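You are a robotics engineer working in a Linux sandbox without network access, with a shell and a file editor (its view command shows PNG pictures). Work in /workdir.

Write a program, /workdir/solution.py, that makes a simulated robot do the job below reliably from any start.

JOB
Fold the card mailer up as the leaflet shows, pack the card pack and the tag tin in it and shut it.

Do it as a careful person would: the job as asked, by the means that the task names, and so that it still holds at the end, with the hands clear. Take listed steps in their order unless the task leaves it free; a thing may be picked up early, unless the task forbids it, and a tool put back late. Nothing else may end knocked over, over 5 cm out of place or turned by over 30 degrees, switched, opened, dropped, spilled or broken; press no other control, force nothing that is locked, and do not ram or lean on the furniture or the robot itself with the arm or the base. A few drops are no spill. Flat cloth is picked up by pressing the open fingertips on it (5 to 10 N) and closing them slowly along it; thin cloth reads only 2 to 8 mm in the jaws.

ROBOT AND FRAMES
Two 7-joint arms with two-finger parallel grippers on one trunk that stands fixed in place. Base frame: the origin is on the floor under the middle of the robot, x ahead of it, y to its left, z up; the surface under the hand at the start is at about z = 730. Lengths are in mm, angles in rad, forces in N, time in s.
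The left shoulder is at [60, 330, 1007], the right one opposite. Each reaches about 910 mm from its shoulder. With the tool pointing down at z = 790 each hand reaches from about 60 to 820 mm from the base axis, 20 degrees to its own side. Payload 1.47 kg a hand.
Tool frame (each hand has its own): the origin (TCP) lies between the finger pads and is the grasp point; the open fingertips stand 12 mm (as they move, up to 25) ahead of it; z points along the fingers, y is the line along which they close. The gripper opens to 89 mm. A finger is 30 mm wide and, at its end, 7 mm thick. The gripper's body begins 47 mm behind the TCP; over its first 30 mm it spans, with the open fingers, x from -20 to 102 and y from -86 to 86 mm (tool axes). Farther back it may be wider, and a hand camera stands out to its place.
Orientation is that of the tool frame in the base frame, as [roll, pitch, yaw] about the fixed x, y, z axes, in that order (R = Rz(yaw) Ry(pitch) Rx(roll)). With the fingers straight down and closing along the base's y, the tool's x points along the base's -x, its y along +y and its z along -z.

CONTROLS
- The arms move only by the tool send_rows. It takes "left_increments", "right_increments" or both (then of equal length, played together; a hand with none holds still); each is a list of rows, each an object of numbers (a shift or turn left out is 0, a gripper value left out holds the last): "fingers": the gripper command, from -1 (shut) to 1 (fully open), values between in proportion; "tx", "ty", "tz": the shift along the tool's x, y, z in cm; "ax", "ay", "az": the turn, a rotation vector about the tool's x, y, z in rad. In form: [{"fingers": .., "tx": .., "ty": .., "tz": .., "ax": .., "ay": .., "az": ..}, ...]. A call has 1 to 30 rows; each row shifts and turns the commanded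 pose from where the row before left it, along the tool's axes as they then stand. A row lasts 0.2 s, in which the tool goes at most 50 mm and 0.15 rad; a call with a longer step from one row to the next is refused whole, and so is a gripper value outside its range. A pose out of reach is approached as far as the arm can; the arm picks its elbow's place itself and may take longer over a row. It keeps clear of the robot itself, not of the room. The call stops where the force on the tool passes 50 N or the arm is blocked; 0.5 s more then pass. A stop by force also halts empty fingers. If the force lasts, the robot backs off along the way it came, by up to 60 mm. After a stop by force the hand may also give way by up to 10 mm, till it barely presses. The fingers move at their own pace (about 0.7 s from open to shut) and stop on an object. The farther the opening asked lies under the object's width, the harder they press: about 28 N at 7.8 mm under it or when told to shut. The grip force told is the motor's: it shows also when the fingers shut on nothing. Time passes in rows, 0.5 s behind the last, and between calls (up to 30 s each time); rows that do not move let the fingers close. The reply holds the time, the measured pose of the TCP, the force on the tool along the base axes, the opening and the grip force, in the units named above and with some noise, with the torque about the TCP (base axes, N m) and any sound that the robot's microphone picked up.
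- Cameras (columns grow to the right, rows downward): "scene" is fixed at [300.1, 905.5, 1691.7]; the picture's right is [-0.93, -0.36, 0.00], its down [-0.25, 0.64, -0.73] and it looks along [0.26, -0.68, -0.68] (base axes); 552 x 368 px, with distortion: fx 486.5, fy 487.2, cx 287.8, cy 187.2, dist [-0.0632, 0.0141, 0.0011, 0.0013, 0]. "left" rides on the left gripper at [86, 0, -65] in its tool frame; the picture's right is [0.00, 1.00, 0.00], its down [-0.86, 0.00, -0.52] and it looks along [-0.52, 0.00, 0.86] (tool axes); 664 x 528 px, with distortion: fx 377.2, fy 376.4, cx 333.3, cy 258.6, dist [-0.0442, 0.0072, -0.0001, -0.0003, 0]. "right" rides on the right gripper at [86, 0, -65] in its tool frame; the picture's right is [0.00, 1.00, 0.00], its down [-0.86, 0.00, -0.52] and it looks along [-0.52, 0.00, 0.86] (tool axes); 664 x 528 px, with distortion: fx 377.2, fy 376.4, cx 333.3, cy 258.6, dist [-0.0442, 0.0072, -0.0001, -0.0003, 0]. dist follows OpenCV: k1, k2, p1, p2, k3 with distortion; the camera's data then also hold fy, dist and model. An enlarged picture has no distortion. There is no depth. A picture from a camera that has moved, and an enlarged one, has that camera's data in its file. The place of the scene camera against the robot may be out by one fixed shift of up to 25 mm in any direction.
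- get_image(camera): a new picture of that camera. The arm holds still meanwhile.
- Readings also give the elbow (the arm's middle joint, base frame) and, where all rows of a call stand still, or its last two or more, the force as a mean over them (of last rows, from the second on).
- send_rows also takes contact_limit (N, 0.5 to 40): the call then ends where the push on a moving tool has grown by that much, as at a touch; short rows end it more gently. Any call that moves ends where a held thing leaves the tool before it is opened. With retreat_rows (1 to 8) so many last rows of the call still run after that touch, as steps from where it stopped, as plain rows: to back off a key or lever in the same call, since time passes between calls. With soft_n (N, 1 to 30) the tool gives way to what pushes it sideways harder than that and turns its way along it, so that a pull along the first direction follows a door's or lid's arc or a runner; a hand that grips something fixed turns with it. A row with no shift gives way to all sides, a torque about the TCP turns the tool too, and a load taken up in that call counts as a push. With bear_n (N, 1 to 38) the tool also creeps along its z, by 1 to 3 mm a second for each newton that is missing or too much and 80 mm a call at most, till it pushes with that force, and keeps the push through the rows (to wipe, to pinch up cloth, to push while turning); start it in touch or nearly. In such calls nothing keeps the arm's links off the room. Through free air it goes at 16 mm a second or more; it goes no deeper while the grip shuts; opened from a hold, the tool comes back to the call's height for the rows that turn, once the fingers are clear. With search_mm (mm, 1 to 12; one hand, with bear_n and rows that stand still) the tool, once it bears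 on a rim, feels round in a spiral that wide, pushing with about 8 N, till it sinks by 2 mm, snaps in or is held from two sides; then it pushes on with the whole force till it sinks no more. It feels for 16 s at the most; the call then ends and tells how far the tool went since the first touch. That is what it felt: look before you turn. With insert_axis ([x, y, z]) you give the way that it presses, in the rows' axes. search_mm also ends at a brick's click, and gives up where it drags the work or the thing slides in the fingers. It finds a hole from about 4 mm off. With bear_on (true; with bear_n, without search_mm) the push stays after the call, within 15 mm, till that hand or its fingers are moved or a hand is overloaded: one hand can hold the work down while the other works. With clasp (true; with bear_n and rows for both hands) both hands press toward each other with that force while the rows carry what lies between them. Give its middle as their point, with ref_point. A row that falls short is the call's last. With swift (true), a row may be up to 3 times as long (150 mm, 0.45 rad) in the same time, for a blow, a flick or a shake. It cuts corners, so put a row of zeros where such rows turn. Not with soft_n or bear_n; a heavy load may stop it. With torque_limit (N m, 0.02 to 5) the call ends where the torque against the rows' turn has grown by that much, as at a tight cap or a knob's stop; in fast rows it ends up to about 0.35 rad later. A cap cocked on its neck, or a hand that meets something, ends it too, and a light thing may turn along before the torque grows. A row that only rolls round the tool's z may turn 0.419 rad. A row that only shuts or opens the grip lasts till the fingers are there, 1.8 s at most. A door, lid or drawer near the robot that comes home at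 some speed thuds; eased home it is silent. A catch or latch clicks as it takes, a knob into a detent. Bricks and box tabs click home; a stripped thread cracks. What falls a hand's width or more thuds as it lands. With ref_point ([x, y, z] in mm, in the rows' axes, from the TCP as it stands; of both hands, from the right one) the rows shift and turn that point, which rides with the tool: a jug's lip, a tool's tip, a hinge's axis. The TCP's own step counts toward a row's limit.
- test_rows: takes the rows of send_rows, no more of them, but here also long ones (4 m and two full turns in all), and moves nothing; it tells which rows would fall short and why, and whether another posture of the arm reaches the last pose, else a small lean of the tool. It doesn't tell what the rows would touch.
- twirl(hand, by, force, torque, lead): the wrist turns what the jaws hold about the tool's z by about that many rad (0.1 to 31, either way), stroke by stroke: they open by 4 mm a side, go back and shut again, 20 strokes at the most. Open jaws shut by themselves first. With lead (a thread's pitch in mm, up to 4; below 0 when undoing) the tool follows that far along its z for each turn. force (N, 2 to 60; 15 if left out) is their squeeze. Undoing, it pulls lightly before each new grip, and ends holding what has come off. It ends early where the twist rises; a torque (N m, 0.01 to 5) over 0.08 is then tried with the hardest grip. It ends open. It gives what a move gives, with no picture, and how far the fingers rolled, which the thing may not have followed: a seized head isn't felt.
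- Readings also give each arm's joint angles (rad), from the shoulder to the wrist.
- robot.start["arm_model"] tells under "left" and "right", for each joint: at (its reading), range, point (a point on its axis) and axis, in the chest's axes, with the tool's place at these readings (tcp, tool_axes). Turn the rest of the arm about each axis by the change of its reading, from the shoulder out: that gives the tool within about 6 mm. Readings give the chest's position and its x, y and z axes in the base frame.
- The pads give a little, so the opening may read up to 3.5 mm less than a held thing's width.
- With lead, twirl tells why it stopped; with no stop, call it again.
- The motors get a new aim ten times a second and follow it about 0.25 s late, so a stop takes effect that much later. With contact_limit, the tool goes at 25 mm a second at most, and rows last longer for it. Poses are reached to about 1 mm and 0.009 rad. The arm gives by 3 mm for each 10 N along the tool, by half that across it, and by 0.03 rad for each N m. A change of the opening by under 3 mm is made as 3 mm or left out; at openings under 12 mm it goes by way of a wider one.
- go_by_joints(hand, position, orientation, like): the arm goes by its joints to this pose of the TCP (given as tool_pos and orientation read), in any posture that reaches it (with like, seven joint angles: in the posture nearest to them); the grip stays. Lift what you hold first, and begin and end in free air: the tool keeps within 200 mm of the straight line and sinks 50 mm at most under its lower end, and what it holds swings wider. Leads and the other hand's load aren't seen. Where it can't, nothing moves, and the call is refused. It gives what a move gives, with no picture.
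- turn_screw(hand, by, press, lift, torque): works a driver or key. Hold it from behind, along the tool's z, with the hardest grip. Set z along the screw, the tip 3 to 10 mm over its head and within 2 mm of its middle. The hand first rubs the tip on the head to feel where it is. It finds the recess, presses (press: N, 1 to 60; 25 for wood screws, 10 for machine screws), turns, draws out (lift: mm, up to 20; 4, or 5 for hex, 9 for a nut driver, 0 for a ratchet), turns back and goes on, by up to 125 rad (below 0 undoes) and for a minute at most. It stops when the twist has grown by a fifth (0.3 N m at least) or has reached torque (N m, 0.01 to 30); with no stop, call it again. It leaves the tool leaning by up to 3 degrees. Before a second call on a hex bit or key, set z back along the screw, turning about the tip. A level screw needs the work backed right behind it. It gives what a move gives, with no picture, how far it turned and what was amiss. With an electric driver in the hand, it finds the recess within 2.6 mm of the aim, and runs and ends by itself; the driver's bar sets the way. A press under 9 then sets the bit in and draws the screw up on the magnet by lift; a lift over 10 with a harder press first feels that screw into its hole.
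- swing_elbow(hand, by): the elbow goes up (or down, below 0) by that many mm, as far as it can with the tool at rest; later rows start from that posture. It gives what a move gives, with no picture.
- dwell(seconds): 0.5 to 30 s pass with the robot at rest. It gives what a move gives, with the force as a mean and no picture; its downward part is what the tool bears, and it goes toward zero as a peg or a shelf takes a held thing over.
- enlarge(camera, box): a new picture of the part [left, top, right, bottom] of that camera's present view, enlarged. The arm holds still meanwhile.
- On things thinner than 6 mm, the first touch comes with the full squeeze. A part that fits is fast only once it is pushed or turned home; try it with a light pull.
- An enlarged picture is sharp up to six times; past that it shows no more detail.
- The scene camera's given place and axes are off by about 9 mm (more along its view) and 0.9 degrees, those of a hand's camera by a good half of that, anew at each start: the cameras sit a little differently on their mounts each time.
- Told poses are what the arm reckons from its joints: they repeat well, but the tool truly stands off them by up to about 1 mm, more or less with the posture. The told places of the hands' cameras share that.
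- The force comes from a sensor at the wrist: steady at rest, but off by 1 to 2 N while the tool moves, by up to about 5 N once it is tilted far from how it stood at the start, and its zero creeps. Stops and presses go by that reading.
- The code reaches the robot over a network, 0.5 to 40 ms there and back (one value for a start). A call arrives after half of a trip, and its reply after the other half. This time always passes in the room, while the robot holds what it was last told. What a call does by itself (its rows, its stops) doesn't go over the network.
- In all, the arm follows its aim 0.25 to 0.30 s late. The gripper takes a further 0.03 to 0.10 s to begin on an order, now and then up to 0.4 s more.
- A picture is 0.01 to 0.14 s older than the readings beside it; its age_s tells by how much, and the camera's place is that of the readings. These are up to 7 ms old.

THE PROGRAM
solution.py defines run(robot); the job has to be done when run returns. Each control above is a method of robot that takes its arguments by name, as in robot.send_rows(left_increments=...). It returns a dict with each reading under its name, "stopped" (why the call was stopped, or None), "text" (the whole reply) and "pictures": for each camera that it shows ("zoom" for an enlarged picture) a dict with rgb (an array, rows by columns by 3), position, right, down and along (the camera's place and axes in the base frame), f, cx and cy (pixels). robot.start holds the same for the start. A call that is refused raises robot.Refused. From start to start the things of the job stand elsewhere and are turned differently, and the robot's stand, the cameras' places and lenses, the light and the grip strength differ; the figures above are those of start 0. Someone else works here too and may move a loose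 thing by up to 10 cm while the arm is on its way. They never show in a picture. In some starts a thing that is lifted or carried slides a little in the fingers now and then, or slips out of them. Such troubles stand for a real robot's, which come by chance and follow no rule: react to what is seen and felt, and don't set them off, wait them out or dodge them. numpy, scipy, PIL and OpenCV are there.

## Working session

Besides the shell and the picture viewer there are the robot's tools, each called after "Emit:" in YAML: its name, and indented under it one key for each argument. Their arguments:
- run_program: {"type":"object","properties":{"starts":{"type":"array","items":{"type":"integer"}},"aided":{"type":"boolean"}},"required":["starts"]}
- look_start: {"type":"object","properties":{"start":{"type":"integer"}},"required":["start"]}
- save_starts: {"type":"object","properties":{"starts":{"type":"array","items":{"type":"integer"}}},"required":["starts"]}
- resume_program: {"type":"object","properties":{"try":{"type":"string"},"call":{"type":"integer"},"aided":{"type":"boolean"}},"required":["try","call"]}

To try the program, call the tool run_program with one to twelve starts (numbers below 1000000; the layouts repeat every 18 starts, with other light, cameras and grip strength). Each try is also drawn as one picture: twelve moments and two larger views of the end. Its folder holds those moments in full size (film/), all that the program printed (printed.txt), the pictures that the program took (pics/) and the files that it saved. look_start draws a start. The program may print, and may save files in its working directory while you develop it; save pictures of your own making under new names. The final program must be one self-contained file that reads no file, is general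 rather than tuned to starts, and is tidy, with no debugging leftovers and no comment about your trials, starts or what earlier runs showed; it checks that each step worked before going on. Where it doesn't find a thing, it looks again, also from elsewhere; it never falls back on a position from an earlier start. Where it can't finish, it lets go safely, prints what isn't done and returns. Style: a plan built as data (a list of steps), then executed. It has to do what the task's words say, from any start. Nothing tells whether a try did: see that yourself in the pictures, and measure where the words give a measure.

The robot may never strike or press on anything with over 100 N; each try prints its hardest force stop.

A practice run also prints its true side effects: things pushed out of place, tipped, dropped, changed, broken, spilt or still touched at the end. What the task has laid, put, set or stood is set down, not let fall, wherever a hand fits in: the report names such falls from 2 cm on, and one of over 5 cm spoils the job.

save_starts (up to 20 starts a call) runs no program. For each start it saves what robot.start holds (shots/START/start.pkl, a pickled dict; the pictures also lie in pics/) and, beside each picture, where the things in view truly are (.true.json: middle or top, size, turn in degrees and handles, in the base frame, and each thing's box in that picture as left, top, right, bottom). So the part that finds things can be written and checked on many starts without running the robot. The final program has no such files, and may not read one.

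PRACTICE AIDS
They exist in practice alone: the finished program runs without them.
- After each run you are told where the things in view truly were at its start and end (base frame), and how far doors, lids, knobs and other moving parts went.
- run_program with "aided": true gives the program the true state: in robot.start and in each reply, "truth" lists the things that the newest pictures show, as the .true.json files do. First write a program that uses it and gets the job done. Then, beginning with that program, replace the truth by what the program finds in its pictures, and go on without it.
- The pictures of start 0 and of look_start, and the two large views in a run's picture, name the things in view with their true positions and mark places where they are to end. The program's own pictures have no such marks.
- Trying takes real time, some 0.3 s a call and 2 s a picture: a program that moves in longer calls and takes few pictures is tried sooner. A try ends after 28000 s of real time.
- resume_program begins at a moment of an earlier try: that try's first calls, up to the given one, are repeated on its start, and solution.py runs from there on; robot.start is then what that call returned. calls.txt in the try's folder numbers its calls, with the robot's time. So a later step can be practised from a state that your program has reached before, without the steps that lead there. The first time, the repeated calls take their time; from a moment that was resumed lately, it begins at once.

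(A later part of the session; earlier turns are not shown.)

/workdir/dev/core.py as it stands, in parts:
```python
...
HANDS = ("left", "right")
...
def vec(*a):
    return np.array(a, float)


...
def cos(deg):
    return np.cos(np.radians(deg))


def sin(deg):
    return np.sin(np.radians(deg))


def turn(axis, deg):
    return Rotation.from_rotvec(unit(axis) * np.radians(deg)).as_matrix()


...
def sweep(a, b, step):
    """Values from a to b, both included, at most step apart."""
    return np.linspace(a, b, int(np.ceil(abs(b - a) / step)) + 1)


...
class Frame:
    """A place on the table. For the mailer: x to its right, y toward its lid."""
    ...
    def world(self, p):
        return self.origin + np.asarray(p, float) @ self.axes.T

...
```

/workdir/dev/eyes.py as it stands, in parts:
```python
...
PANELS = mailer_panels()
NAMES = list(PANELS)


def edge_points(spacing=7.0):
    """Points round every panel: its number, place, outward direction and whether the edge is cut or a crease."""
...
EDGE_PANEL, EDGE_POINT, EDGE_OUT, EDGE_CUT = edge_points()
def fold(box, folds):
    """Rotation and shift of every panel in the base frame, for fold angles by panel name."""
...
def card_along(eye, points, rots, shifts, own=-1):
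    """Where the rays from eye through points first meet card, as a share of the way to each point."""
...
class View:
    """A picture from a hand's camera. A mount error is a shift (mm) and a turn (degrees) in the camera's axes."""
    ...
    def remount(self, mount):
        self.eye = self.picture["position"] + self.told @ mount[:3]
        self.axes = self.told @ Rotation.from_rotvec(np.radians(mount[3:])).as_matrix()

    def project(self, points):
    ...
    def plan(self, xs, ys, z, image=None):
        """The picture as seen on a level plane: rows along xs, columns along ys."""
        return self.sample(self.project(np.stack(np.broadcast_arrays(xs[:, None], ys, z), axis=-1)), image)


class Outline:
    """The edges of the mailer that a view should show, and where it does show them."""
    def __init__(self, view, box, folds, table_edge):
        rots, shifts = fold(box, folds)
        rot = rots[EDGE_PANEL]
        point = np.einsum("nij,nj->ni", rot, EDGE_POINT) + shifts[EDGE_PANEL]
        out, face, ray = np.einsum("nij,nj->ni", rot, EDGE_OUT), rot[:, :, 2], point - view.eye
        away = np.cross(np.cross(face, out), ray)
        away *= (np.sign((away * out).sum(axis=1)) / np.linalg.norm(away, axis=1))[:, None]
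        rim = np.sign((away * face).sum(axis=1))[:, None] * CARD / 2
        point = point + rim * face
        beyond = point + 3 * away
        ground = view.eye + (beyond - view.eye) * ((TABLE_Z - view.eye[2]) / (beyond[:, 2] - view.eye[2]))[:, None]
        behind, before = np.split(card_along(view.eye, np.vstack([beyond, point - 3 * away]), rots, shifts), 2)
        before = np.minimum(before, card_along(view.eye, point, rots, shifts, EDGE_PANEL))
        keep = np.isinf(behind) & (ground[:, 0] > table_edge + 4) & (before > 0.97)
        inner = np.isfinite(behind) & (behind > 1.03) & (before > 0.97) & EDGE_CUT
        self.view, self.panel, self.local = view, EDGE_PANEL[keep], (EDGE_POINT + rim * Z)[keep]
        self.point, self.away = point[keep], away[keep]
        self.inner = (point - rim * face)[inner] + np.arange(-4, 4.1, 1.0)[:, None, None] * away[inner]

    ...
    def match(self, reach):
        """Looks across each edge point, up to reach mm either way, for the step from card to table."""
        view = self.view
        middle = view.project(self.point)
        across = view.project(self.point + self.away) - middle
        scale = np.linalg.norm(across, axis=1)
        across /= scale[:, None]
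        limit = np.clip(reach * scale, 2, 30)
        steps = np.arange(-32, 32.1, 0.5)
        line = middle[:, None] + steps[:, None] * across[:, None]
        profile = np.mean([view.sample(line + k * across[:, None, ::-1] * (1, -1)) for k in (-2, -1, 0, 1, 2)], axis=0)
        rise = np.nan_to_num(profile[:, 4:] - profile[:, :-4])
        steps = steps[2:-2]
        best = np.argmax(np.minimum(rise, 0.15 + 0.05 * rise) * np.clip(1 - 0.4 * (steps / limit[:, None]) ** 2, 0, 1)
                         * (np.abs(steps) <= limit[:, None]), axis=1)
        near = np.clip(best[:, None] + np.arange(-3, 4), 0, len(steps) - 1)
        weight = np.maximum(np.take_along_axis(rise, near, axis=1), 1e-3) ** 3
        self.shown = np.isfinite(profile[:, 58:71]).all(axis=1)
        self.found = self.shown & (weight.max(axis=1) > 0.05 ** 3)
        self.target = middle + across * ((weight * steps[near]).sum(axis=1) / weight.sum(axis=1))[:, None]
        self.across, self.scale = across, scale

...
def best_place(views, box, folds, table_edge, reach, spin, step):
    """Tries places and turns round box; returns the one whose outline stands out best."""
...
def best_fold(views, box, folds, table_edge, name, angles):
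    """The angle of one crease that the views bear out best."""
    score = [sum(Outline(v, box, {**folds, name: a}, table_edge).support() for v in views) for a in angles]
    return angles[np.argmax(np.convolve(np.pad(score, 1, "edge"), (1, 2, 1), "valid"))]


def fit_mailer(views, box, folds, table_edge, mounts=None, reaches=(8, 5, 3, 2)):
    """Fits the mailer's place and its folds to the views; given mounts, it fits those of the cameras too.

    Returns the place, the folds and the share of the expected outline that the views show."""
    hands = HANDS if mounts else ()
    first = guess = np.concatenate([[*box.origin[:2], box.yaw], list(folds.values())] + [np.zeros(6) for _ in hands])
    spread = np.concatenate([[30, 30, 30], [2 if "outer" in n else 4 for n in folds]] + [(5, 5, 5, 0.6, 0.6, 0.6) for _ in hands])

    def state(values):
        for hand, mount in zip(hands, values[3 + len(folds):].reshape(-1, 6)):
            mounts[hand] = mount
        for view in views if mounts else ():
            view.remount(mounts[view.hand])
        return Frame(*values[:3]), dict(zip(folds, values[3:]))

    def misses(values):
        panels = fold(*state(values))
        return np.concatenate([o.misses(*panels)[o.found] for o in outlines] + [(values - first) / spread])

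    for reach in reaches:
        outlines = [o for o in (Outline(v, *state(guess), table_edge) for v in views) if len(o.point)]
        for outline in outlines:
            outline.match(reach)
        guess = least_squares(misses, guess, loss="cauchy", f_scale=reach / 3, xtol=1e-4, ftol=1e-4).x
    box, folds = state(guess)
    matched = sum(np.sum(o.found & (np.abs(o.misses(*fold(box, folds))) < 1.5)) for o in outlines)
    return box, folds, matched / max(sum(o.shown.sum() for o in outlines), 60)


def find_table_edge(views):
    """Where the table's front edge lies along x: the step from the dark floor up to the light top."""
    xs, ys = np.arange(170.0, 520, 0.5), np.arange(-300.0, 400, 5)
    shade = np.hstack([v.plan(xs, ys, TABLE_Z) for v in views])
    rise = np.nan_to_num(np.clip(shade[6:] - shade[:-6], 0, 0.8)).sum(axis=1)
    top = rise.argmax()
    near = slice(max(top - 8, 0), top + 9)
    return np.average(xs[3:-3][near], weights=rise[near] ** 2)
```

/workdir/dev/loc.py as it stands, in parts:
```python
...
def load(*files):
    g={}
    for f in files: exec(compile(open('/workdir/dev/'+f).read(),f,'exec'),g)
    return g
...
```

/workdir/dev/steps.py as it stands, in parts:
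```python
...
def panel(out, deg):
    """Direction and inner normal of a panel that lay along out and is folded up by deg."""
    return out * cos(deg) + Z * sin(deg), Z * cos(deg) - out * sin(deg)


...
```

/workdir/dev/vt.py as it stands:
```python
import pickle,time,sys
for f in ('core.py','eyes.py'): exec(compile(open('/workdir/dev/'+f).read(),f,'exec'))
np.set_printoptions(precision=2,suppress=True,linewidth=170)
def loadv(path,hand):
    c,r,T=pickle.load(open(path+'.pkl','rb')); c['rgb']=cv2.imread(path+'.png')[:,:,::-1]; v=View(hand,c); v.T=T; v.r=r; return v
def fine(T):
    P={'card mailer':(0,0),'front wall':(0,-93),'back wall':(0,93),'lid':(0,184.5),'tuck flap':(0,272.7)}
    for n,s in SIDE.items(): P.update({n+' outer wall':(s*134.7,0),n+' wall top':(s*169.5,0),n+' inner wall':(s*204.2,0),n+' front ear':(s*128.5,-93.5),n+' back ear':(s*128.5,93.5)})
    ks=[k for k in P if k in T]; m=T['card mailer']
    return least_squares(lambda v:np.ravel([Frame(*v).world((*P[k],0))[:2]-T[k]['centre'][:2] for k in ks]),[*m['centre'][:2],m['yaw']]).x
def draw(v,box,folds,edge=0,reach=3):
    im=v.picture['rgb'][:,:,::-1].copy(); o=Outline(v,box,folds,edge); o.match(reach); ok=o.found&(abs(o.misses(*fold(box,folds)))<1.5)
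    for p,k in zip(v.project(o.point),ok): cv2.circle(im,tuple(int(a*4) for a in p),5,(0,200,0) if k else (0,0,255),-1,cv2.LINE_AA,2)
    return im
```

```bash
cd /workdir; cat >> dev/eyes.py <<'E'


def locate(views, box, folds, changed, table_edge):
    """Finds the mailer near box, else farther off, with its folds; those named in changed may stand anyhow."""
    for reach, spin, step in ((16, 5, 4), (130, 35, 10)):
        place, angles = best_place(views, box, folds, table_edge, reach, spin, step), dict(folds)
        place = best_place(views, place, folds, table_edge, step, step / 2.5, 3)
        for name in changed:
            angles[name] = best_fold(views, place, angles, table_edge, name, sweep(*SWING[name.split()[-1]]))
        place, angles, share = fit_mailer(views, place, angles, table_edge)
        if share > 0.6:
            break
    return place, angles, share
E
python3 - <<'E'
p='/workdir/dev/eyes.py'; s=open(p).read()
s=s.replace("NAMES = list(PANELS)\n","""NAMES = list(PANELS)
SWING = {"front": (0, 100, 2), "back": (0, 100, 1), "lid": (-10, 96, 1.5), "tuck": (-10, 110, 3), "ear": (-40, 120, 3),
         "wing": (-10, 120, 3), "outer": (0, 92, 2), "top": (0, 100, 10), "inner": (0, 105, 3)}
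""")
open(p,'w').write(s)
E
cat > /tmp/v2.py <<'E'
from vt import *
R='/workdir/runs/'; mounts=pickle.load(open('/tmp/m3.pkl','rb'))
TN={'front':'front wall','back':'back wall','lid':'lid','tuck':'tuck flap'}
for h in HANDS: TN.update({h+' front ear':h+' front ear',h+' back ear':h+' back ear',h+' wing':h+' lid wing',h+' outer':h+' outer wall',h+' top':h+' wall top',h+' inner':h+' inner wall'})
ears=lambda h,a:{h+' front ear':a,h+' back ear':a}
side=lambda h:{h+' outer':90,h+' top':82,h+' inner':98}
B1={'front':33,'back':55,'lid':0,'tuck':0}; B2={**B1,'front':82,'back':86,**ears('left',-10),**ears('right',-10)}; E1={**B2,'front':72,'back':75,**ears('right',87)}; E2={**E1,**ears('left',87)}
S1={**E2,'front':89,'back':88,**side('right')}; S2={**S1,**side('left')}; W1={**S2,'tuck':50,'right wing':89}; W2={**W1,'left wing':89}; L={**W2,'lid':91,'tuck':89}
C=[('021_start3/B1',B1,['back','front']),('022_start3/B2',B2,['back','front']),('024_start3/B2',B2,['back','front']),('022_start3/E1',E1,['back','front',*ears('right',0)]),('024_start3/E2',E2,['back','front',*ears('left',0)]),
('024_start3/B2',E1,['back','front',*ears('right',0)]),
('024_start3/S1',S1,['back','right outer','right inner']),('027_start3/S1',S1,['back','right outer','right inner']),('027_start3/S2',S2,['left outer','left inner']),('027_start3/S1',S2,['left outer','left inner']),('028_start3/P2',S2,[]),('028_start3/W1',W1,['tuck','right wing']),('028_start3/W1',W2,['left wing']),('028_start3/W2',W2,['left wing']),('028_start3/L',L,['lid']),('031_start3/L',L,['lid'])]
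if __name__=='__main__':
  rng=np.random.default_rng(0); ims=[]
  for f,folds,ch in C:
    vs=[loadv(R+f+h,h) for h in HANDS]
    for v in vs: v.remount(mounts[v.hand])
    T=vs[1].T; m=T['card mailer']; t=time.time()
    b,a,sh=locate(vs,Frame(m['centre'][0]+rng.uniform(-8,8),m['centre'][1]+rng.uniform(-8,8),m['yaw']+rng.uniform(-2,2)),folds,ch,300)
    print(f[:3],f[11:],f"d={b.origin[0]-m['centre'][0]:.1f},{b.origin[1]-m['centre'][1]:.1f},{b.yaw-m['yaw']:.1f} sh={sh:.2f}",*[f"{''.join(w[0] for w in n.split())}={a[n]:.0f}/{T.get(TN[n],{}).get('now',np.nan):.0f}" for n in dict.fromkeys(ch+['lid'])],f'{time.time()-t:.0f}s')
E
dev/r /tmp/v2.py
```

```text
021 B1 d=0.3,0.7,0.1 sh=0.90 b=55/54 f=32/33 l=-1/0 1s
022 B2 d=0.2,0.6,-0.2 sh=0.90 b=76/75 f=80/80 l=-0/0 1s
024 B2 d=-0.3,-0.0,-0.3 sh=0.93 b=87/87 f=83/83 l=0/0 1s
022 E1 d=-0.6,0.6,-0.0 sh=0.76 b=63/64 f=68/68 rfe=88/88 rbe=83/84 l=2/0 2s
024 E2 d=-0.0,0.3,-0.3 sh=0.93 b=71/71 f=79/76 lfe=90/89 lbe=89/88 l=1/0 2s
024 B2 d=-0.3,-0.0,-0.3 sh=0.93 b=87/87 f=83/83 rfe=-5/-5 rbe=-22/-24 l=-0/0 2s
024 S1 d=-0.2,0.6,-0.3 sh=0.92 b=74/74 ro=49/50 ri=58/60 l=0/-1 4s
027 S1 d=-3.0,2.0,-1.3 sh=0.88 b=87/88 ro=88/90 ri=145/98 l=2/1 2s
027 S2 d=0.2,1.1,-0.8 sh=0.91 lo=89/90 li=105/98 l=-1/0 1s
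027 S1 d=0.4,1.0,-0.7 sh=0.87 lo=98/0 li=81/1 l=-0/1 1s
028 P2 d=-1.4,1.9,-1.5 sh=0.89 l=-0/0 0s
028 W1 d=1.1,0.1,-0.4 sh=0.89 t=51/50 rw=89/89 l=-1/-1 1s
028 W1 d=1.1,0.0,-0.4 sh=0.90 lw=2/0 l=-0/-1 1s
028 W2 d=-1.2,1.5,-1.6 sh=0.85 lw=102/91 l=1/-1 1s
028 L d=0.7,0.5,-0.3 sh=0.91 l=48/49 1s
031 L d=0.9,1.4,-0.3 sh=0.88 l=96/91 1s
```

```bash
cd /workdir; python3 - <<'E'
p='/workdir/dev/eyes.py'; s=open(p).read()
s=s.replace("""        behind, before = np.split(card_along(view.eye, np.vstack([beyond, point - 3 * away]), rots, shifts), 2)
        before = np.minimum(before, card_along(view.eye, point, rots, shifts, EDGE_PANEL))
""","""        rays = np.vstack([point + mm * away for mm in (3, 0.3, 0, -3)])
        met = card_along(view.eye, rays, rots, shifts, np.tile(EDGE_PANEL, 4)).reshape(4, -1)
        behind, before = met[:2].min(axis=0), met[2:].min(axis=0)
""")
a=s.index("def fit_mailer"); b=s.index("def find_table_edge")
s=s[:a]+'''def fit_mailer(views, box, folds, loose, table_edge, mounts=None, reaches=(8, 5, 3, 2)):
    """Fits the mailer's place and its loose folds to the views; given mounts, those of the cameras too.

    Returns the place, the folds, and for each point of the outline its panel and whether it is seen there."""
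    hands = HANDS if mounts else ()
    first = guess = np.concatenate([[*box.origin[:2], box.yaw], [folds[n] for n in loose], np.zeros(6 * len(hands))])
    spread = np.concatenate([[30, 30, 30], [3] * len(loose), [5, 5, 5, 0.6, 0.6, 0.6] * len(hands)])

    def state(values):
        for hand, mount in zip(hands, values[3 + len(loose):].reshape(-1, 6)):
            mounts[hand] = mount
        for view in views if mounts else ():
            view.remount(mounts[view.hand])
        return Frame(*values[:3]), {**folds, **dict(zip(loose, values[3:]))}

    def misses(values):
        panels = fold(*state(values))
        return np.concatenate([o.misses(*panels)[o.found] for o in outlines] + [(values - first) / spread])

    for reach in reaches:
        outlines = [o for o in (Outline(v, *state(guess), table_edge) for v in views) if len(o.point)]
        for outline in outlines:
            outline.match(reach)
        guess = least_squares(misses, guess, loss="cauchy", f_scale=reach / 3, xtol=1e-4, ftol=1e-4).x
    box, folds = state(guess)
    seen = [(NAMES[k], hit) for o in outlines
            for k, hit in zip(o.panel[o.shown], (o.found & (np.abs(o.misses(*fold(box, folds))) < 1.5))[o.shown])]
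    return box, folds, seen


def share(seen, panels=NAMES, least=60):
    """The share of these panels' outline that was seen where it should be."""
    hits = [hit for name, hit in seen if name in panels]
    return sum(hits) / max(len(hits), least)


'''+s[b:]
a=s.index("def locate")
s=s[:a]+'''def locate(views, box, folds, loose, changed, table_edge):
    """Finds the mailer near box, else farther off; the changed folds may stand anyhow, the loose ones near as given."""
    for reach, spin, step in ((16, 5, 4), (130, 35, 10)):
        place, angles = best_place(views, box, folds, table_edge, reach, spin, step), dict(folds)
        place = best_place(views, place, folds, table_edge, step, step / 2.5, 3)
        for name in changed:
            angles[name] = best_fold(views, place, angles, table_edge, name, sweep(*SWING[name.split()[-1]]))
        place, angles, seen = fit_mailer(views, place, angles, loose, table_edge)
        if share(seen) > 0.6:
            break
    return place, angles, seen
'''
open(p,'w').write(s)
p='/tmp/v2.py'; s=open(p).read()
s=s.replace("folds,ch,300)","folds,[n for n in folds if n in('lid','tuck') or 'wing' in n or (n in('front','back') and 'right outer' not in folds) or ('ear' in n and folds[n]<0)],[c for c in ch if 'outer' not in c and 'inner' not in c],300)")
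s=s.replace("sh={sh:.2f}\"","sh={share(sh):.2f}\",*[f\"{share(sh,[h+' outer',h+' top'],10):.2f}\" for h in HANDS if h+' outer' in folds]").replace("dict.fromkeys(ch+['lid'])","dict.fromkeys(ch+['lid']) if 'outer' not in n and 'inner' not in n")
open(p,'w').write(s)
E
dev/r /tmp/v2.py
```

```text
021 B1 d=0.3,0.7,0.1 sh=0.90 b=55/54 f=32/33 l=-1/0 1s
022 B2 d=0.2,0.6,-0.2 sh=0.90 b=76/75 f=80/80 l=-0/0 1s
024 B2 d=-0.3,-0.0,-0.3 sh=0.92 b=87/87 f=85/83 l=0/0 2s
022 E1 d=-0.6,0.7,-0.0 sh=0.76 b=63/64 f=68/68 rfe=84/88 rbe=81/84 l=1/0 2s
024 E2 d=-0.0,0.2,-0.3 sh=0.93 b=71/71 f=76/76 lfe=87/89 lbe=87/88 l=1/0 2s
024 B2 d=-0.3,-0.0,-0.3 sh=0.93 b=87/87 f=95/83 rfe=-7/-5 rbe=-22/-24 l=-0/0 2s
024 S1 d=-0.3,0.6,-0.3 sh=0.87 0.43 b=74/74 l=-0/-1 1s
027 S1 d=-2.7,1.7,-1.2 sh=0.84 0.23 b=88/88 l=-0/1 1s
027 S2 d=-3.5,0.5,-0.9 sh=0.84 0.44 0.60 l=1/0 0s
027 S1 d=0.4,0.7,-0.5 sh=0.77 0.11 0.78 l=1/1 0s
028 P2 d=-2.9,0.5,-1.1 sh=0.82 0.52 0.57 l=2/0 0s
028 W1 d=1.1,0.2,-0.2 sh=0.98 0.96 0.92 t=50/50 rw=87/89 l=2/-1 1s
028 W1 d=1.1,0.2,-0.3 sh=0.99 1.00 0.92 lw=2/0 l=1/-1 1s
028 W2 d=0.7,0.1,0.1 sh=0.97 0.96 0.92 lw=90/91 l=2/-1 1s
028 L d=0.5,0.1,-0.5 sh=0.62 0.70 0.93 l=52/49 1s
031 L d=0.7,1.0,-0.3 sh=0.61 0.88 0.58 l=-277/91 1s
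```

```bash
cd /workdir; cat > /tmp/v3.py <<'E'
exec(open('/tmp/v2.py').read().split("if __name__")[0])
ims=[]
for f,folds in (('027_start3/S2',S2),('031_start3/L',L)):
    vs=[loadv(R+f+h,h) for h in HANDS]
    for v in vs: v.remount(mounts[v.hand])
    m=vs[1].T['card mailer']; b=Frame(*m['centre'][:2],m['yaw']); print(m['centre'],m['yaw'],best_place(vs,b,folds,300,16,5,4).origin)
    row=[]
    for v in vs:
        c=v.project(b.world((0,10,50))[None])[0].astype(int); im=draw(v,b,folds,300); im=np.pad(im,((200,200),(200,200),(0,0)))
        row.append(cv2.resize(im[c[1]+200-110:c[1]+200+90,c[0]+200-170:c[0]+200+170],None,fx=2,fy=2))
    ims.append(np.hstack(row))
cv2.imwrite('/tmp/a.png',np.vstack(ims))
E
dev/r /tmp/v3.py
```

```text
[481.0, 54.0, 731.0] -88.0 [477.  58. 730.]
[479.0, 51.0, 731.0] -87.0 [479.  55. 730.]
```

View /tmp/a.png

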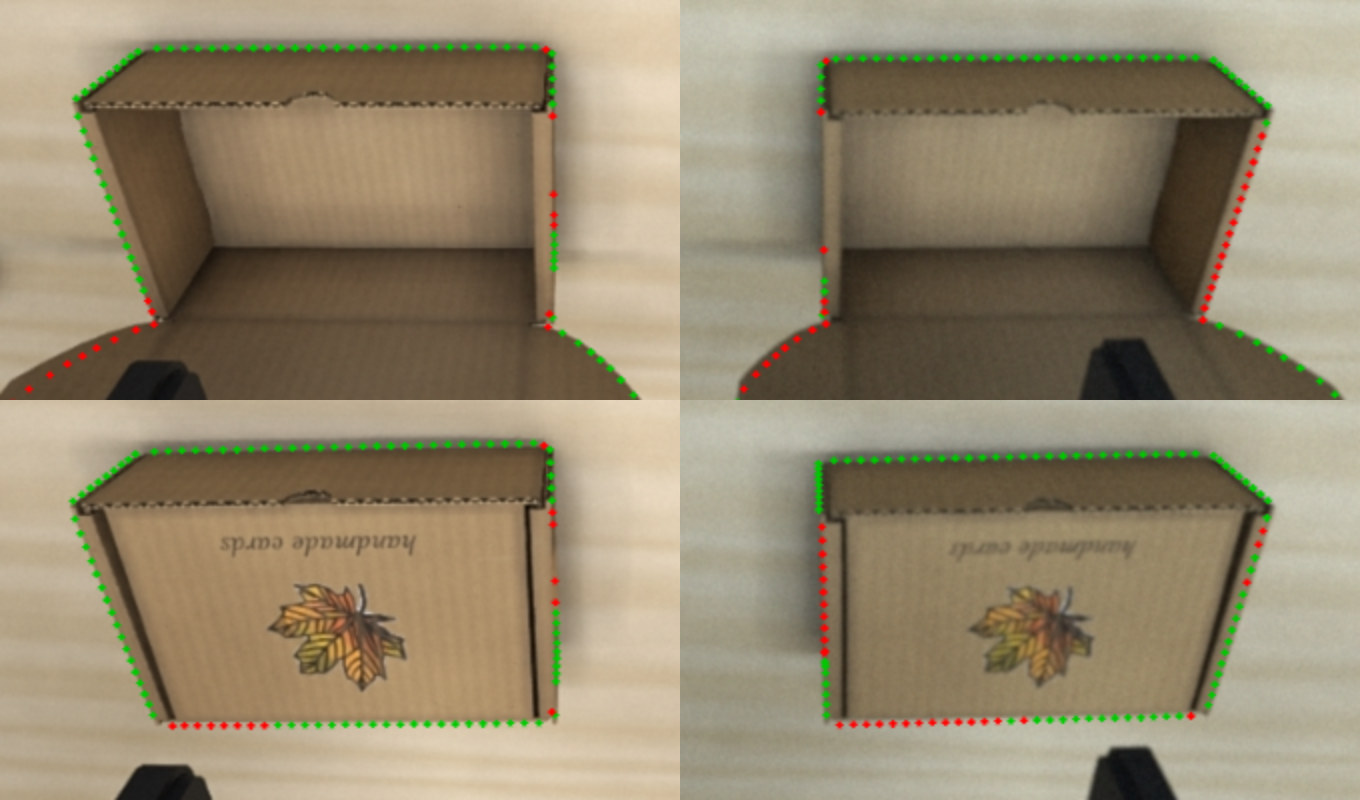

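```bash
cd /workdir; python3 - <<'E'
p='/workdir/dev/eyes.py'; s=open(p).read()
s=s.replace("""        return np.concatenate([o.misses(*panels)[o.found] for o in outlines] + [(values - first) / spread])
""","""        off = np.concatenate([[]] + [o.misses(*panels)[o.found] for o in outlines]) / (reach / 3)
        return np.concatenate([np.sign(off) * np.sqrt(np.log1p(off ** 2)) * reach / 3, (values - first) / spread])
""").replace("""loss="cauchy", f_scale=reach / 3, xtol""","xtol").replace("[3] * len(loose)","[5] * len(loose)")
open(p,'w').write(s)
p='/tmp/v2.py'; s=open(p).read()
s=s.replace("'lid':0,'tuck':0}","'lid':0,'tuck':0,'left wing':0,'right wing':0}").replace("if n in('lid','tuck') or 'wing' in n or","if (folds['lid']<80 and (n in('lid','tuck') or 'wing' in n)) or")
open(p,'w').write(s)
E
dev/r /tmp/v2.py | tail -10
```

```text
024 S1 d=-0.1,0.7,-0.3 sh=0.91 0.50 b=74/74 l=-1/-1 1s
027 S1 d=-2.3,1.7,-1.1 sh=0.83 0.24 b=88/88 l=-0/1 1s
027 S2 d=-3.2,0.6,-0.4 sh=0.89 0.60 0.69 l=0/0 0s
027 S1 d=0.6,0.7,-0.2 sh=0.88 0.10 0.93 l=1/1 0s
028 P2 d=-2.1,0.6,-0.7 sh=0.87 0.95 0.69 l=1/0 0s
028 W1 d=1.1,0.2,-0.3 sh=0.99 1.00 0.92 t=51/50 rw=87/89 l=1/-1 1s
028 W1 d=1.1,0.2,-0.3 sh=0.99 1.00 0.92 lw=2/0 l=1/-1 0s
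028 W2 d=0.7,0.1,0.1 sh=0.97 0.96 0.92 lw=91/91 l=2/-1 0s
028 L d=0.5,0.0,-0.4 sh=0.56 0.70 0.93 l=53/49 1s
031 L d=0.6,0.9,-0.2 sh=0.62 0.89 0.64 l=96/91 1s
```

```bash
cd /workdir; cat > /tmp/v3.py <<'E'
exec(open('/tmp/v2.py').read().split("if __name__")[0])
for f,folds in (('027_start3/S2',S2),):
    vs=[loadv(R+f+h,h) for h in HANDS]
    for v in vs: v.remount(mounts[v.hand])
    m=vs[1].T['card mailer']; b=Frame(*m['centre'][:2],m['yaw'])
    for b0 in (b,Frame(477,58,-88)):
      for rs in ((3,2),(8,5,3,2),(8,8,5,5,3,2)):
        bb,a,seen=fit_mailer(vs,b0,folds,['lid','tuck','left wing','right wing'],300,None,rs); print(bb.origin,round(bb.yaw,1),{k:round(a[k]) for k in ('lid','tuck','left wing','right wing')},round(share(seen),2))
    for v in vs:
        o=Outline(v,b,{**folds,'right wing':9},300); o.match(6); ms=o.misses(*fold(b,{**folds,'right wing':9}))
        print(v.hand,[(NAMES[k],int((o.found&(o.panel==k)).sum()),np.percentile(ms[o.found&(o.panel==k)],[20,80]).round(1).tolist()) for k in set(o.panel[o.found])])
E
dev/r /tmp/v3.py
```

```text
[481.45  54.55 730.  ] -88.1 {'lid': 2, 'tuck': 0, 'left wing': 1, 'right wing': 11} 0.99
[481.45  54.58 730.  ] -88.1 {'lid': 2, 'tuck': 0, 'left wing': 1, 'right wing': 11} 0.99
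[481.45  54.58 730.  ] -88.1 {'lid': 2, 'tuck': 0, 'left wing': 1, 'right wing': 11} 0.99
[477.02  54.67 730.  ] -88.2 {'lid': 0, 'tuck': 1, 'left wing': -2, 'right wing': 6} 0.89
[477.03  54.51 730.  ] -88.2 {'lid': 0, 'tuck': 0, 'left wing': -2, 'right wing': 6} 0.9
[477.01  54.5  730.  ] -88.2 {'lid': 0, 'tuck': 0, 'left wing': -2, 'right wing': 6} 0.9
left [('front', 28, [0.4, 0.6]), ('lid', 2, [-0.4, 0.8]), ('tuck', 20, [0.1, 1.4]), ('right wing', 17, [-1.7, 0.9]), ('right outer', 9, [0.6, 0.7]), ('right top', 15, [-0.4, -0.3]), ('left wing', 20, [-0.8, 1.0]), ('left outer', 15, [-1.6, -0.6])]
right [('front', 28, [0.2, 0.5]), ('lid', 3, [-1.5, 0.4]), ('tuck', 21, [0.3, 2.1]), ('right back ear', 1, [-3.1, -3.1]), ('right wing', 20, [-0.8, 2.1]), ('right outer', 7, [0.2, 0.9]), ('right top', 2, [-1.5, -1.5]), ('left wing', 20, [-1.5, 0.8]), ('left outer', 9, [0.3, 0.4]), ('left top', 1, [-0.7, -0.7])]
```

```bash
cd /workdir; sed -i 's/np.minimum(rise, 0.15 + 0.05 \* rise)/np.minimum(rise, 0.08 + 0.5 * rise)/' dev/eyes.py; dev/r /tmp/v2.py | cut -c1-70; cat > /tmp/v4.py <<'E'
from vt import *
R='/workdir/runs/'
for s in (3,10,12):
    vs=[loadv(R+f'019_start{s}/s{k}{h}',h) for k in(0,1) for h in HANDS]
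    mounts={h:np.zeros(6) for h in HANDS}; t=fine(vs[0].T)
    b=best_place(vs[:2], Frame(500, 30, 0), {}, -np.inf, 220, 180, 16); b=best_place(vs, b, {}, -np.inf, 24, 10, 6)
    b,_,seen=fit_mailer(vs,b,{},[],find_table_edge(vs),mounts,(22,14,8,5,3,2)); print(np.r_[b.origin[:2],b.yaw]-t,share(seen),find_table_edge(vs))
E
dev/r /tmp/v4.py
```

```text
021 B1 d=0.3,0.7,0.1 sh=0.90 b=55/54 f=32/33 l=-0/0 1s
022 B2 d=0.2,0.6,-0.2 sh=0.90 b=75/75 f=80/80 l=-0/0 1s
024 B2 d=-0.3,0.1,-0.2 sh=0.96 b=86/87 f=84/83 l=1/0 1s
022 E1 d=-0.6,0.7,-0.0 sh=0.76 b=63/64 f=68/68 rfe=84/88 rbe=81/84 l=2
024 E2 d=-0.0,0.2,-0.3 sh=0.94 b=70/71 f=77/76 lfe=87/89 lbe=87/88 l=1
024 B2 d=-0.3,0.1,-0.2 sh=0.96 b=87/87 f=90/83 rfe=-7/-5 rbe=-22/-24 l
024 S1 d=-0.1,0.6,-0.3 sh=0.89 0.36 b=74/74 l=-1/-1 1s
027 S1 d=0.4,0.9,-0.2 sh=0.97 0.93 b=88/88 l=1/1 1s
027 S2 d=0.4,0.6,-0.1 sh=0.99 0.96 0.97 l=2/0 0s
027 S1 d=0.6,0.7,-0.2 sh=0.87 0.03 0.93 l=1/1 0s
028 P2 d=0.3,0.4,-0.1 sh=0.99 0.97 0.94 l=2/0 0s
028 W1 d=1.1,0.1,-0.3 sh=0.99 1.00 0.92 t=51/50 rw=87/89 l=1/-1 1s
028 W1 d=1.1,0.1,-0.3 sh=0.99 1.00 0.92 lw=2/0 l=1/-1 1s
028 W2 d=0.7,0.1,0.1 sh=0.97 0.96 0.92 lw=91/91 l=2/-1 0s
028 L d=0.5,0.0,-0.4 sh=0.56 0.65 0.93 l=53/49 2s
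031 L d=0.7,0.9,-0.3 sh=0.61 0.89 0.62 l=96/91 1s
[-0.48  0.26 -0.02] 0.9652677279305355 299.78998036915726
[-1.    0.19  0.28] 0.9902234636871509 298.5348998097332
[-2.06 -1.28 -0.38] 0.969258589511754 398.8705932699028
```

```bash
cd /workdir; cat > /tmp/v5.py <<'E'
from vt import *
import json
rows=[[],[],[],[]]
for s in range(0,18,2):
    st=pickle.load(open(f'/workdir/shots/{s}/start.pkl','rb'))
    T={t['name']:t for c in ('scene',) for t in (lambda j:j if isinstance(j,list) else j.get('things',j))(json.load(open(f'/workdir/shots/{s}/pics/000_{c}.true.json')))}
    for k,(n,c) in enumerate((('card pack','left'),('tag tin','right'),('card pack','scene'),('tag tin','scene'))):
        v=View(c,st['pictures'][c]); m=T[n]['centre'] if n in T else (0,0)
        rows[k].append(np.nan_to_num(v.plan(m[0]+np.arange(70,-70,-1.),m[1]+np.arange(70,-70,-1.),748.,v.rgb))[...,::-1])
cv2.imwrite('/tmp/a.png',np.vstack([np.hstack(r) for r in rows]))
E
dev/r /tmp/v5.py
```

```text
[ WARN:0@0.559] global loadsave.cpp:1063 imwrite_ Unsupported depth image for selected encoder is fallbacked to CV_8U.
```

View /tmp/a.png

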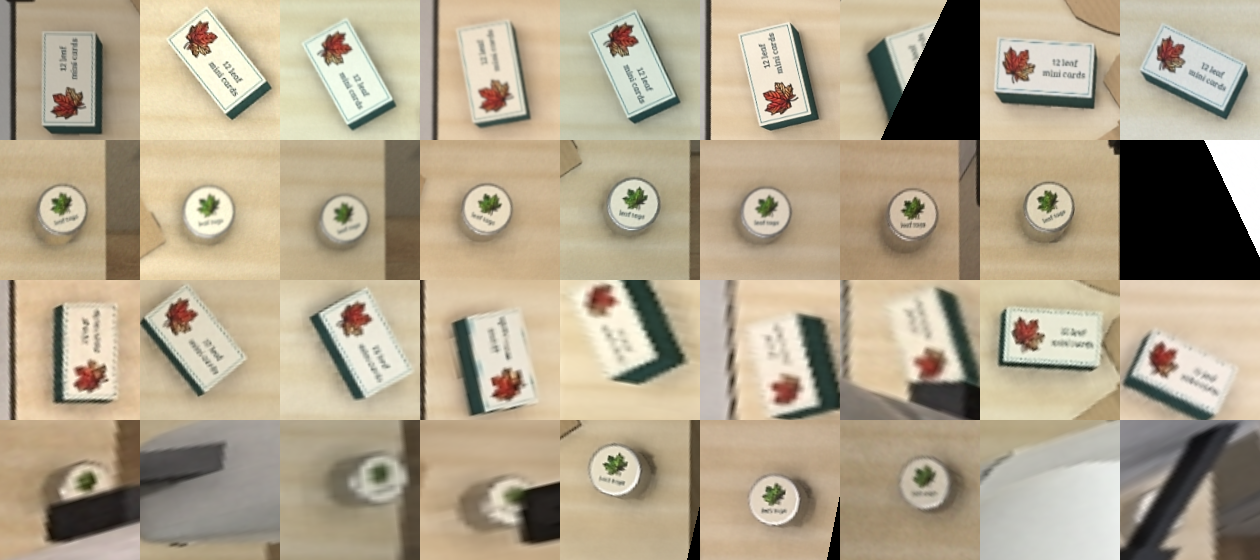

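```bash
cd /workdir; cat >> dev/eyes.py <<'E'


def rectangle(length, width):
    corners = vec((1, 1), (-1, 1), (-1, -1), (1, -1), (1, 1)) * (length / 2, width / 2)
    return np.vstack([np.linspace(a, b, int(np.linalg.norm(b - a) / 5), endpoint=False) for a, b in zip(corners, corners[1:])])


def circle(diameter):
    angles = np.arange(0, 360, 10)
    return np.column_stack([cos(angles), sin(angles)]) * diameter / 2


THING_HEIGHT = 18.0
PACK = SimpleNamespace(name="card pack", width=54, outline=rectangle(94, 52), tint=(1, -1, 0), leaf_at=25,
                       spot=(-27, 4), swing=180, ahead=10, headings=(0, 180))
TIN = SimpleNamespace(name="tag tin", width=52, outline=circle(50), tint=(-0.6, 1, -0.4), leaf_at=4,
                      spot=(41, 0), swing=135, ahead=0, headings=range(0, 360, 30))


def find_thing(views, thing, top, near=(570, 0), reach=(340, 640)):
    """Finds the pack or the tin, its top at this height, by the leaf on its label and its rim. Returns a Frame or None."""
    xs, ys = (np.arange(-r, r, 1.0) + c for c, r in zip(near, reach))
    angles = np.arange(0, 360, 2)
    turns = np.array([turn(Z, a)[:2, :2] for a in angles])
    nudges = vec(*[(a, b) for a in range(-4, 5, 2) for b in range(-4, 5, 2)])
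    rim = (thing.outline - (thing.leaf_at, 0)) @ turns.transpose(0, 2, 1)
    margin = (thing.outline * (1 + 14 / np.linalg.norm(thing.outline, axis=1))[:, None] - (thing.leaf_at, 0)) @ turns.transpose(0, 2, 1)
    best = (0.5, None)
    for view in views:
        tint = view.plan(xs, ys, top, np.log(view.rgb + 8) @ np.float32(thing.tint) + 0 * view.shade)
        tint = np.nan_to_num(tint - np.nanmedian(tint)) if np.isfinite(tint).any() else np.zeros_like(tint)
        leaf = cv2.GaussianBlur(tint, (0, 0), 6) - cv2.GaussianBlur(tint, (0, 0), 16)
        edges = np.nan_to_num(np.hypot(*np.gradient(view.plan(xs, ys, top))))
        edges = cv2.GaussianBlur(np.minimum(edges / 0.04, 1), (0, 0), 1.2)
        for peak in np.argwhere((leaf > 0.13) & (leaf == cv2.dilate(leaf, np.ones((41, 41))))):
            def along(points):
                at = np.float32(peak + nudges[:, None, None] + points)[..., ::-1].reshape(-1, points.shape[1], 2)
                return cv2.remap(edges, at, None, cv2.INTER_LINEAR).mean(axis=1)
            score = along(rim) - 0.5 * along(margin)
            k, a = divmod(score.argmax(), len(angles))
            if DEBUG: DEBUG.append((round(float(score.max()), 2), round(float(leaf[tuple(peak)]), 2), peak + (xs[0], ys[0])))
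            if score.max() > best[0]:
                best = (score.max(), Frame(*(peak + nudges[k] - thing.leaf_at * turns[a][:, 0] + (xs[0], ys[0])), angles[a]))
    return best[1]
DEBUG = []
E
cat > /tmp/v6.py <<'E'
from vt import *
import json,warnings
for s in range(18):
    st=pickle.load(open(f'/workdir/shots/{s}/start.pkl','rb'))
    T={t['name']:t for c in ('scene','left','right') for t in (lambda j:j if isinstance(j,list) else j.get('things',j))(json.load(open(f'/workdir/shots/{s}/pics/000_{c}.true.json')))}
    vs=[View(c,st['pictures'][c]) for c in HANDS]; out=[]
    for th in (PACK,TIN):
        DEBUG[:]=[0]; f=find_thing(vs,th,748.); t=T.get(th.name,{'centre':[0,0],'yaw':0}); c=np.array(t['centre'][:2])
        tr=[d[:2] for d in DEBUG[1:] if np.linalg.norm(d[2]-c)<40]; fa=sorted([d[:2] for d in DEBUG[1:] if np.linalg.norm(d[2]-c)>=40])[-1:]
        out.append(f"{(f.origin[:2]-c).round().astype(int) if f else None} {(f.yaw-t['yaw']+90)%180-90 if f and th is PACK else ''} T{tr} F{fa}")
    print(s,*out,sep=' | ')
E
dev/r /tmp/v6.py
```

```text
0 | [-9  0] -2.0 T[(0.6, 0.5)] F[(0.39, 0.3)] | [ 1 10]  T[(0.72, 0.18)] F[(0.64, 0.3)]
1 | [-7 -9] 0.0 T[(0.61, 0.49)] F[(0.4, 0.3)] | [-7  0]  T[(0.72, 0.16)] F[(0.6, 0.31)]
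2 | [10 -7] -1.0 T[(0.66, 0.45)] F[(0.46, 0.21)] | [-2  2]  T[(0.79, 0.16)] F[(0.55, 0.3)]
3 | [-6  5] -1.0 T[(0.58, 0.48)] F[(0.32, 0.27)] | [ 5 -1]  T[(0.77, 0.15)] F[]
4 | [-1  4] 1.0 T[(0.66, 0.45)] F[(0.44, 0.19)] | [-11   6]  T[(0.71, 0.15)] F[(0.63, 0.28)]
5 | None  T[] F[(0.33, 0.28)] | [-5  7]  T[(0.81, 0.18)] F[(0.56, 0.19)]
6 | [-2 -4] -2.0 T[(0.62, 0.45)] F[(0.45, 0.19)] | [1 5]  T[(0.76, 0.18)] F[(0.66, 0.27)]
7 | [-2 -3] -1.0 T[(0.78, 0.43)] F[(0.35, 0.3)] | [ 2 -1]  T[(0.77, 0.18)] F[(0.45, 0.25)]
8 | [ 6 -4] -1.0 T[(0.7, 0.5)] F[(0.4, 0.26)] | [ 6 -2]  T[(0.76, 0.19)] F[(0.58, 0.28)]
9 | [ 3 -2] -3.0 T[(0.55, 0.41)] F[(0.44, 0.29)] | [-12  -1]  T[(0.71, 0.16)] F[(0.68, 0.28)]
10 | [-5 -6] 1.0 T[(0.72, 0.52)] F[(0.24, 0.18)] | [-3  5]  T[(0.76, 0.17)] F[]
11 | None  T[(0.27, 0.2)] F[(0.47, 0.3)] | [-5  9]  T[(0.69, 0.19)] F[(0.62, 0.3)]
12 | None  T[] F[(0.46, 0.3)] | [-3 -3]  T[(0.71, 0.19)] F[(0.66, 0.29)]
13 | [ 4 -1] 1.0 T[(0.71, 0.3)] F[(0.38, 0.2)] | [-3  1]  T[(0.81, 0.18)] F[(0.31, 0.23)]
14 | [1 5] -3.0 T[(0.57, 0.42)] F[(0.28, 0.17)] | [2 1]  T[(0.72, 0.18)] F[(0.65, 0.3)]
15 | [-2 -5] 2.0 T[(0.67, 0.56)] F[(0.39, 0.31)] | [-45 820]  T[] F[(0.63, 0.31)]
16 | [ 2 -3] -4.0 T[(0.6, 0.41)] F[(0.4, 0.3)] | [-75 794]  T[] F[(0.61, 0.28)]
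17 | [2 4] -3.0 T[(0.59, 0.45)] F[(0.35, 0.29)] | [  4 -10]  T[(0.69, 0.18)] F[(0.62, 0.28)]
```

```bash
cd /workdir; ls; ls dev; wc -l dev/*.py; cat dev/mk; cat dev/r
```

```text
__pycache__
dev
pics
runs
shots
solution.py
start0
arm.py
core.py
e1.py
e10.py
e11.py
e2.py
e3.py
e4.py
e5.py
e6.py
e7.py
e8.py
e9.py
eyes.py
lib0.py
lib1.py
loc.py
mk
model.py
r
real.py
sim.py
steps.py
steps0.py
steps1.py
steps2.py
steps3.py
vis.py
vt.py
     1 dev/arm.py
   252 dev/core.py
    30 dev/e1.py
    31 dev/e10.py
    27 dev/e11.py
    23 dev/e2.py
    23 dev/e3.py
    21 dev/e4.py
    22 dev/e5.py
    29 dev/e6.py
    26 dev/e7.py
    24 dev/e8.py
    24 dev/e9.py
   308 dev/eyes.py
   102 dev/lib0.py
    47 dev/lib1.py
    20 dev/loc.py
    38 dev/model.py
    39 dev/real.py
   181 dev/sim.py
   400 dev/steps.py
    69 dev/steps0.py
    70 dev/steps1.py
   164 dev/steps2.py
    97 dev/steps3.py
    12 dev/vis.py
    14 dev/vt.py
  2094 total
#!/bin/bash
cd /workdir/dev; cat steps1.py steps2.py steps0.py $(ls steps3.py 2>/dev/null) > steps.py
{ cat core.py eyes.py steps.py arm.py real.py; echo; echo 'def run(robot):'; echo '    J = dev_job(robot); A = J.arms; by = J.by'; echo '    try:'; sed 's/^/        /'; echo '    except Unfinished as x: print("UNFINISHED", x); J.note("x")'; } > ../solution.py; python3 -m py_compile ../solution.py
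#!/bin/bash
PYTHONPATH=/workdir/dev:$PYTHONPATH PYTHONDONTWRITEBYTECODE=1 python3 "$@"
```

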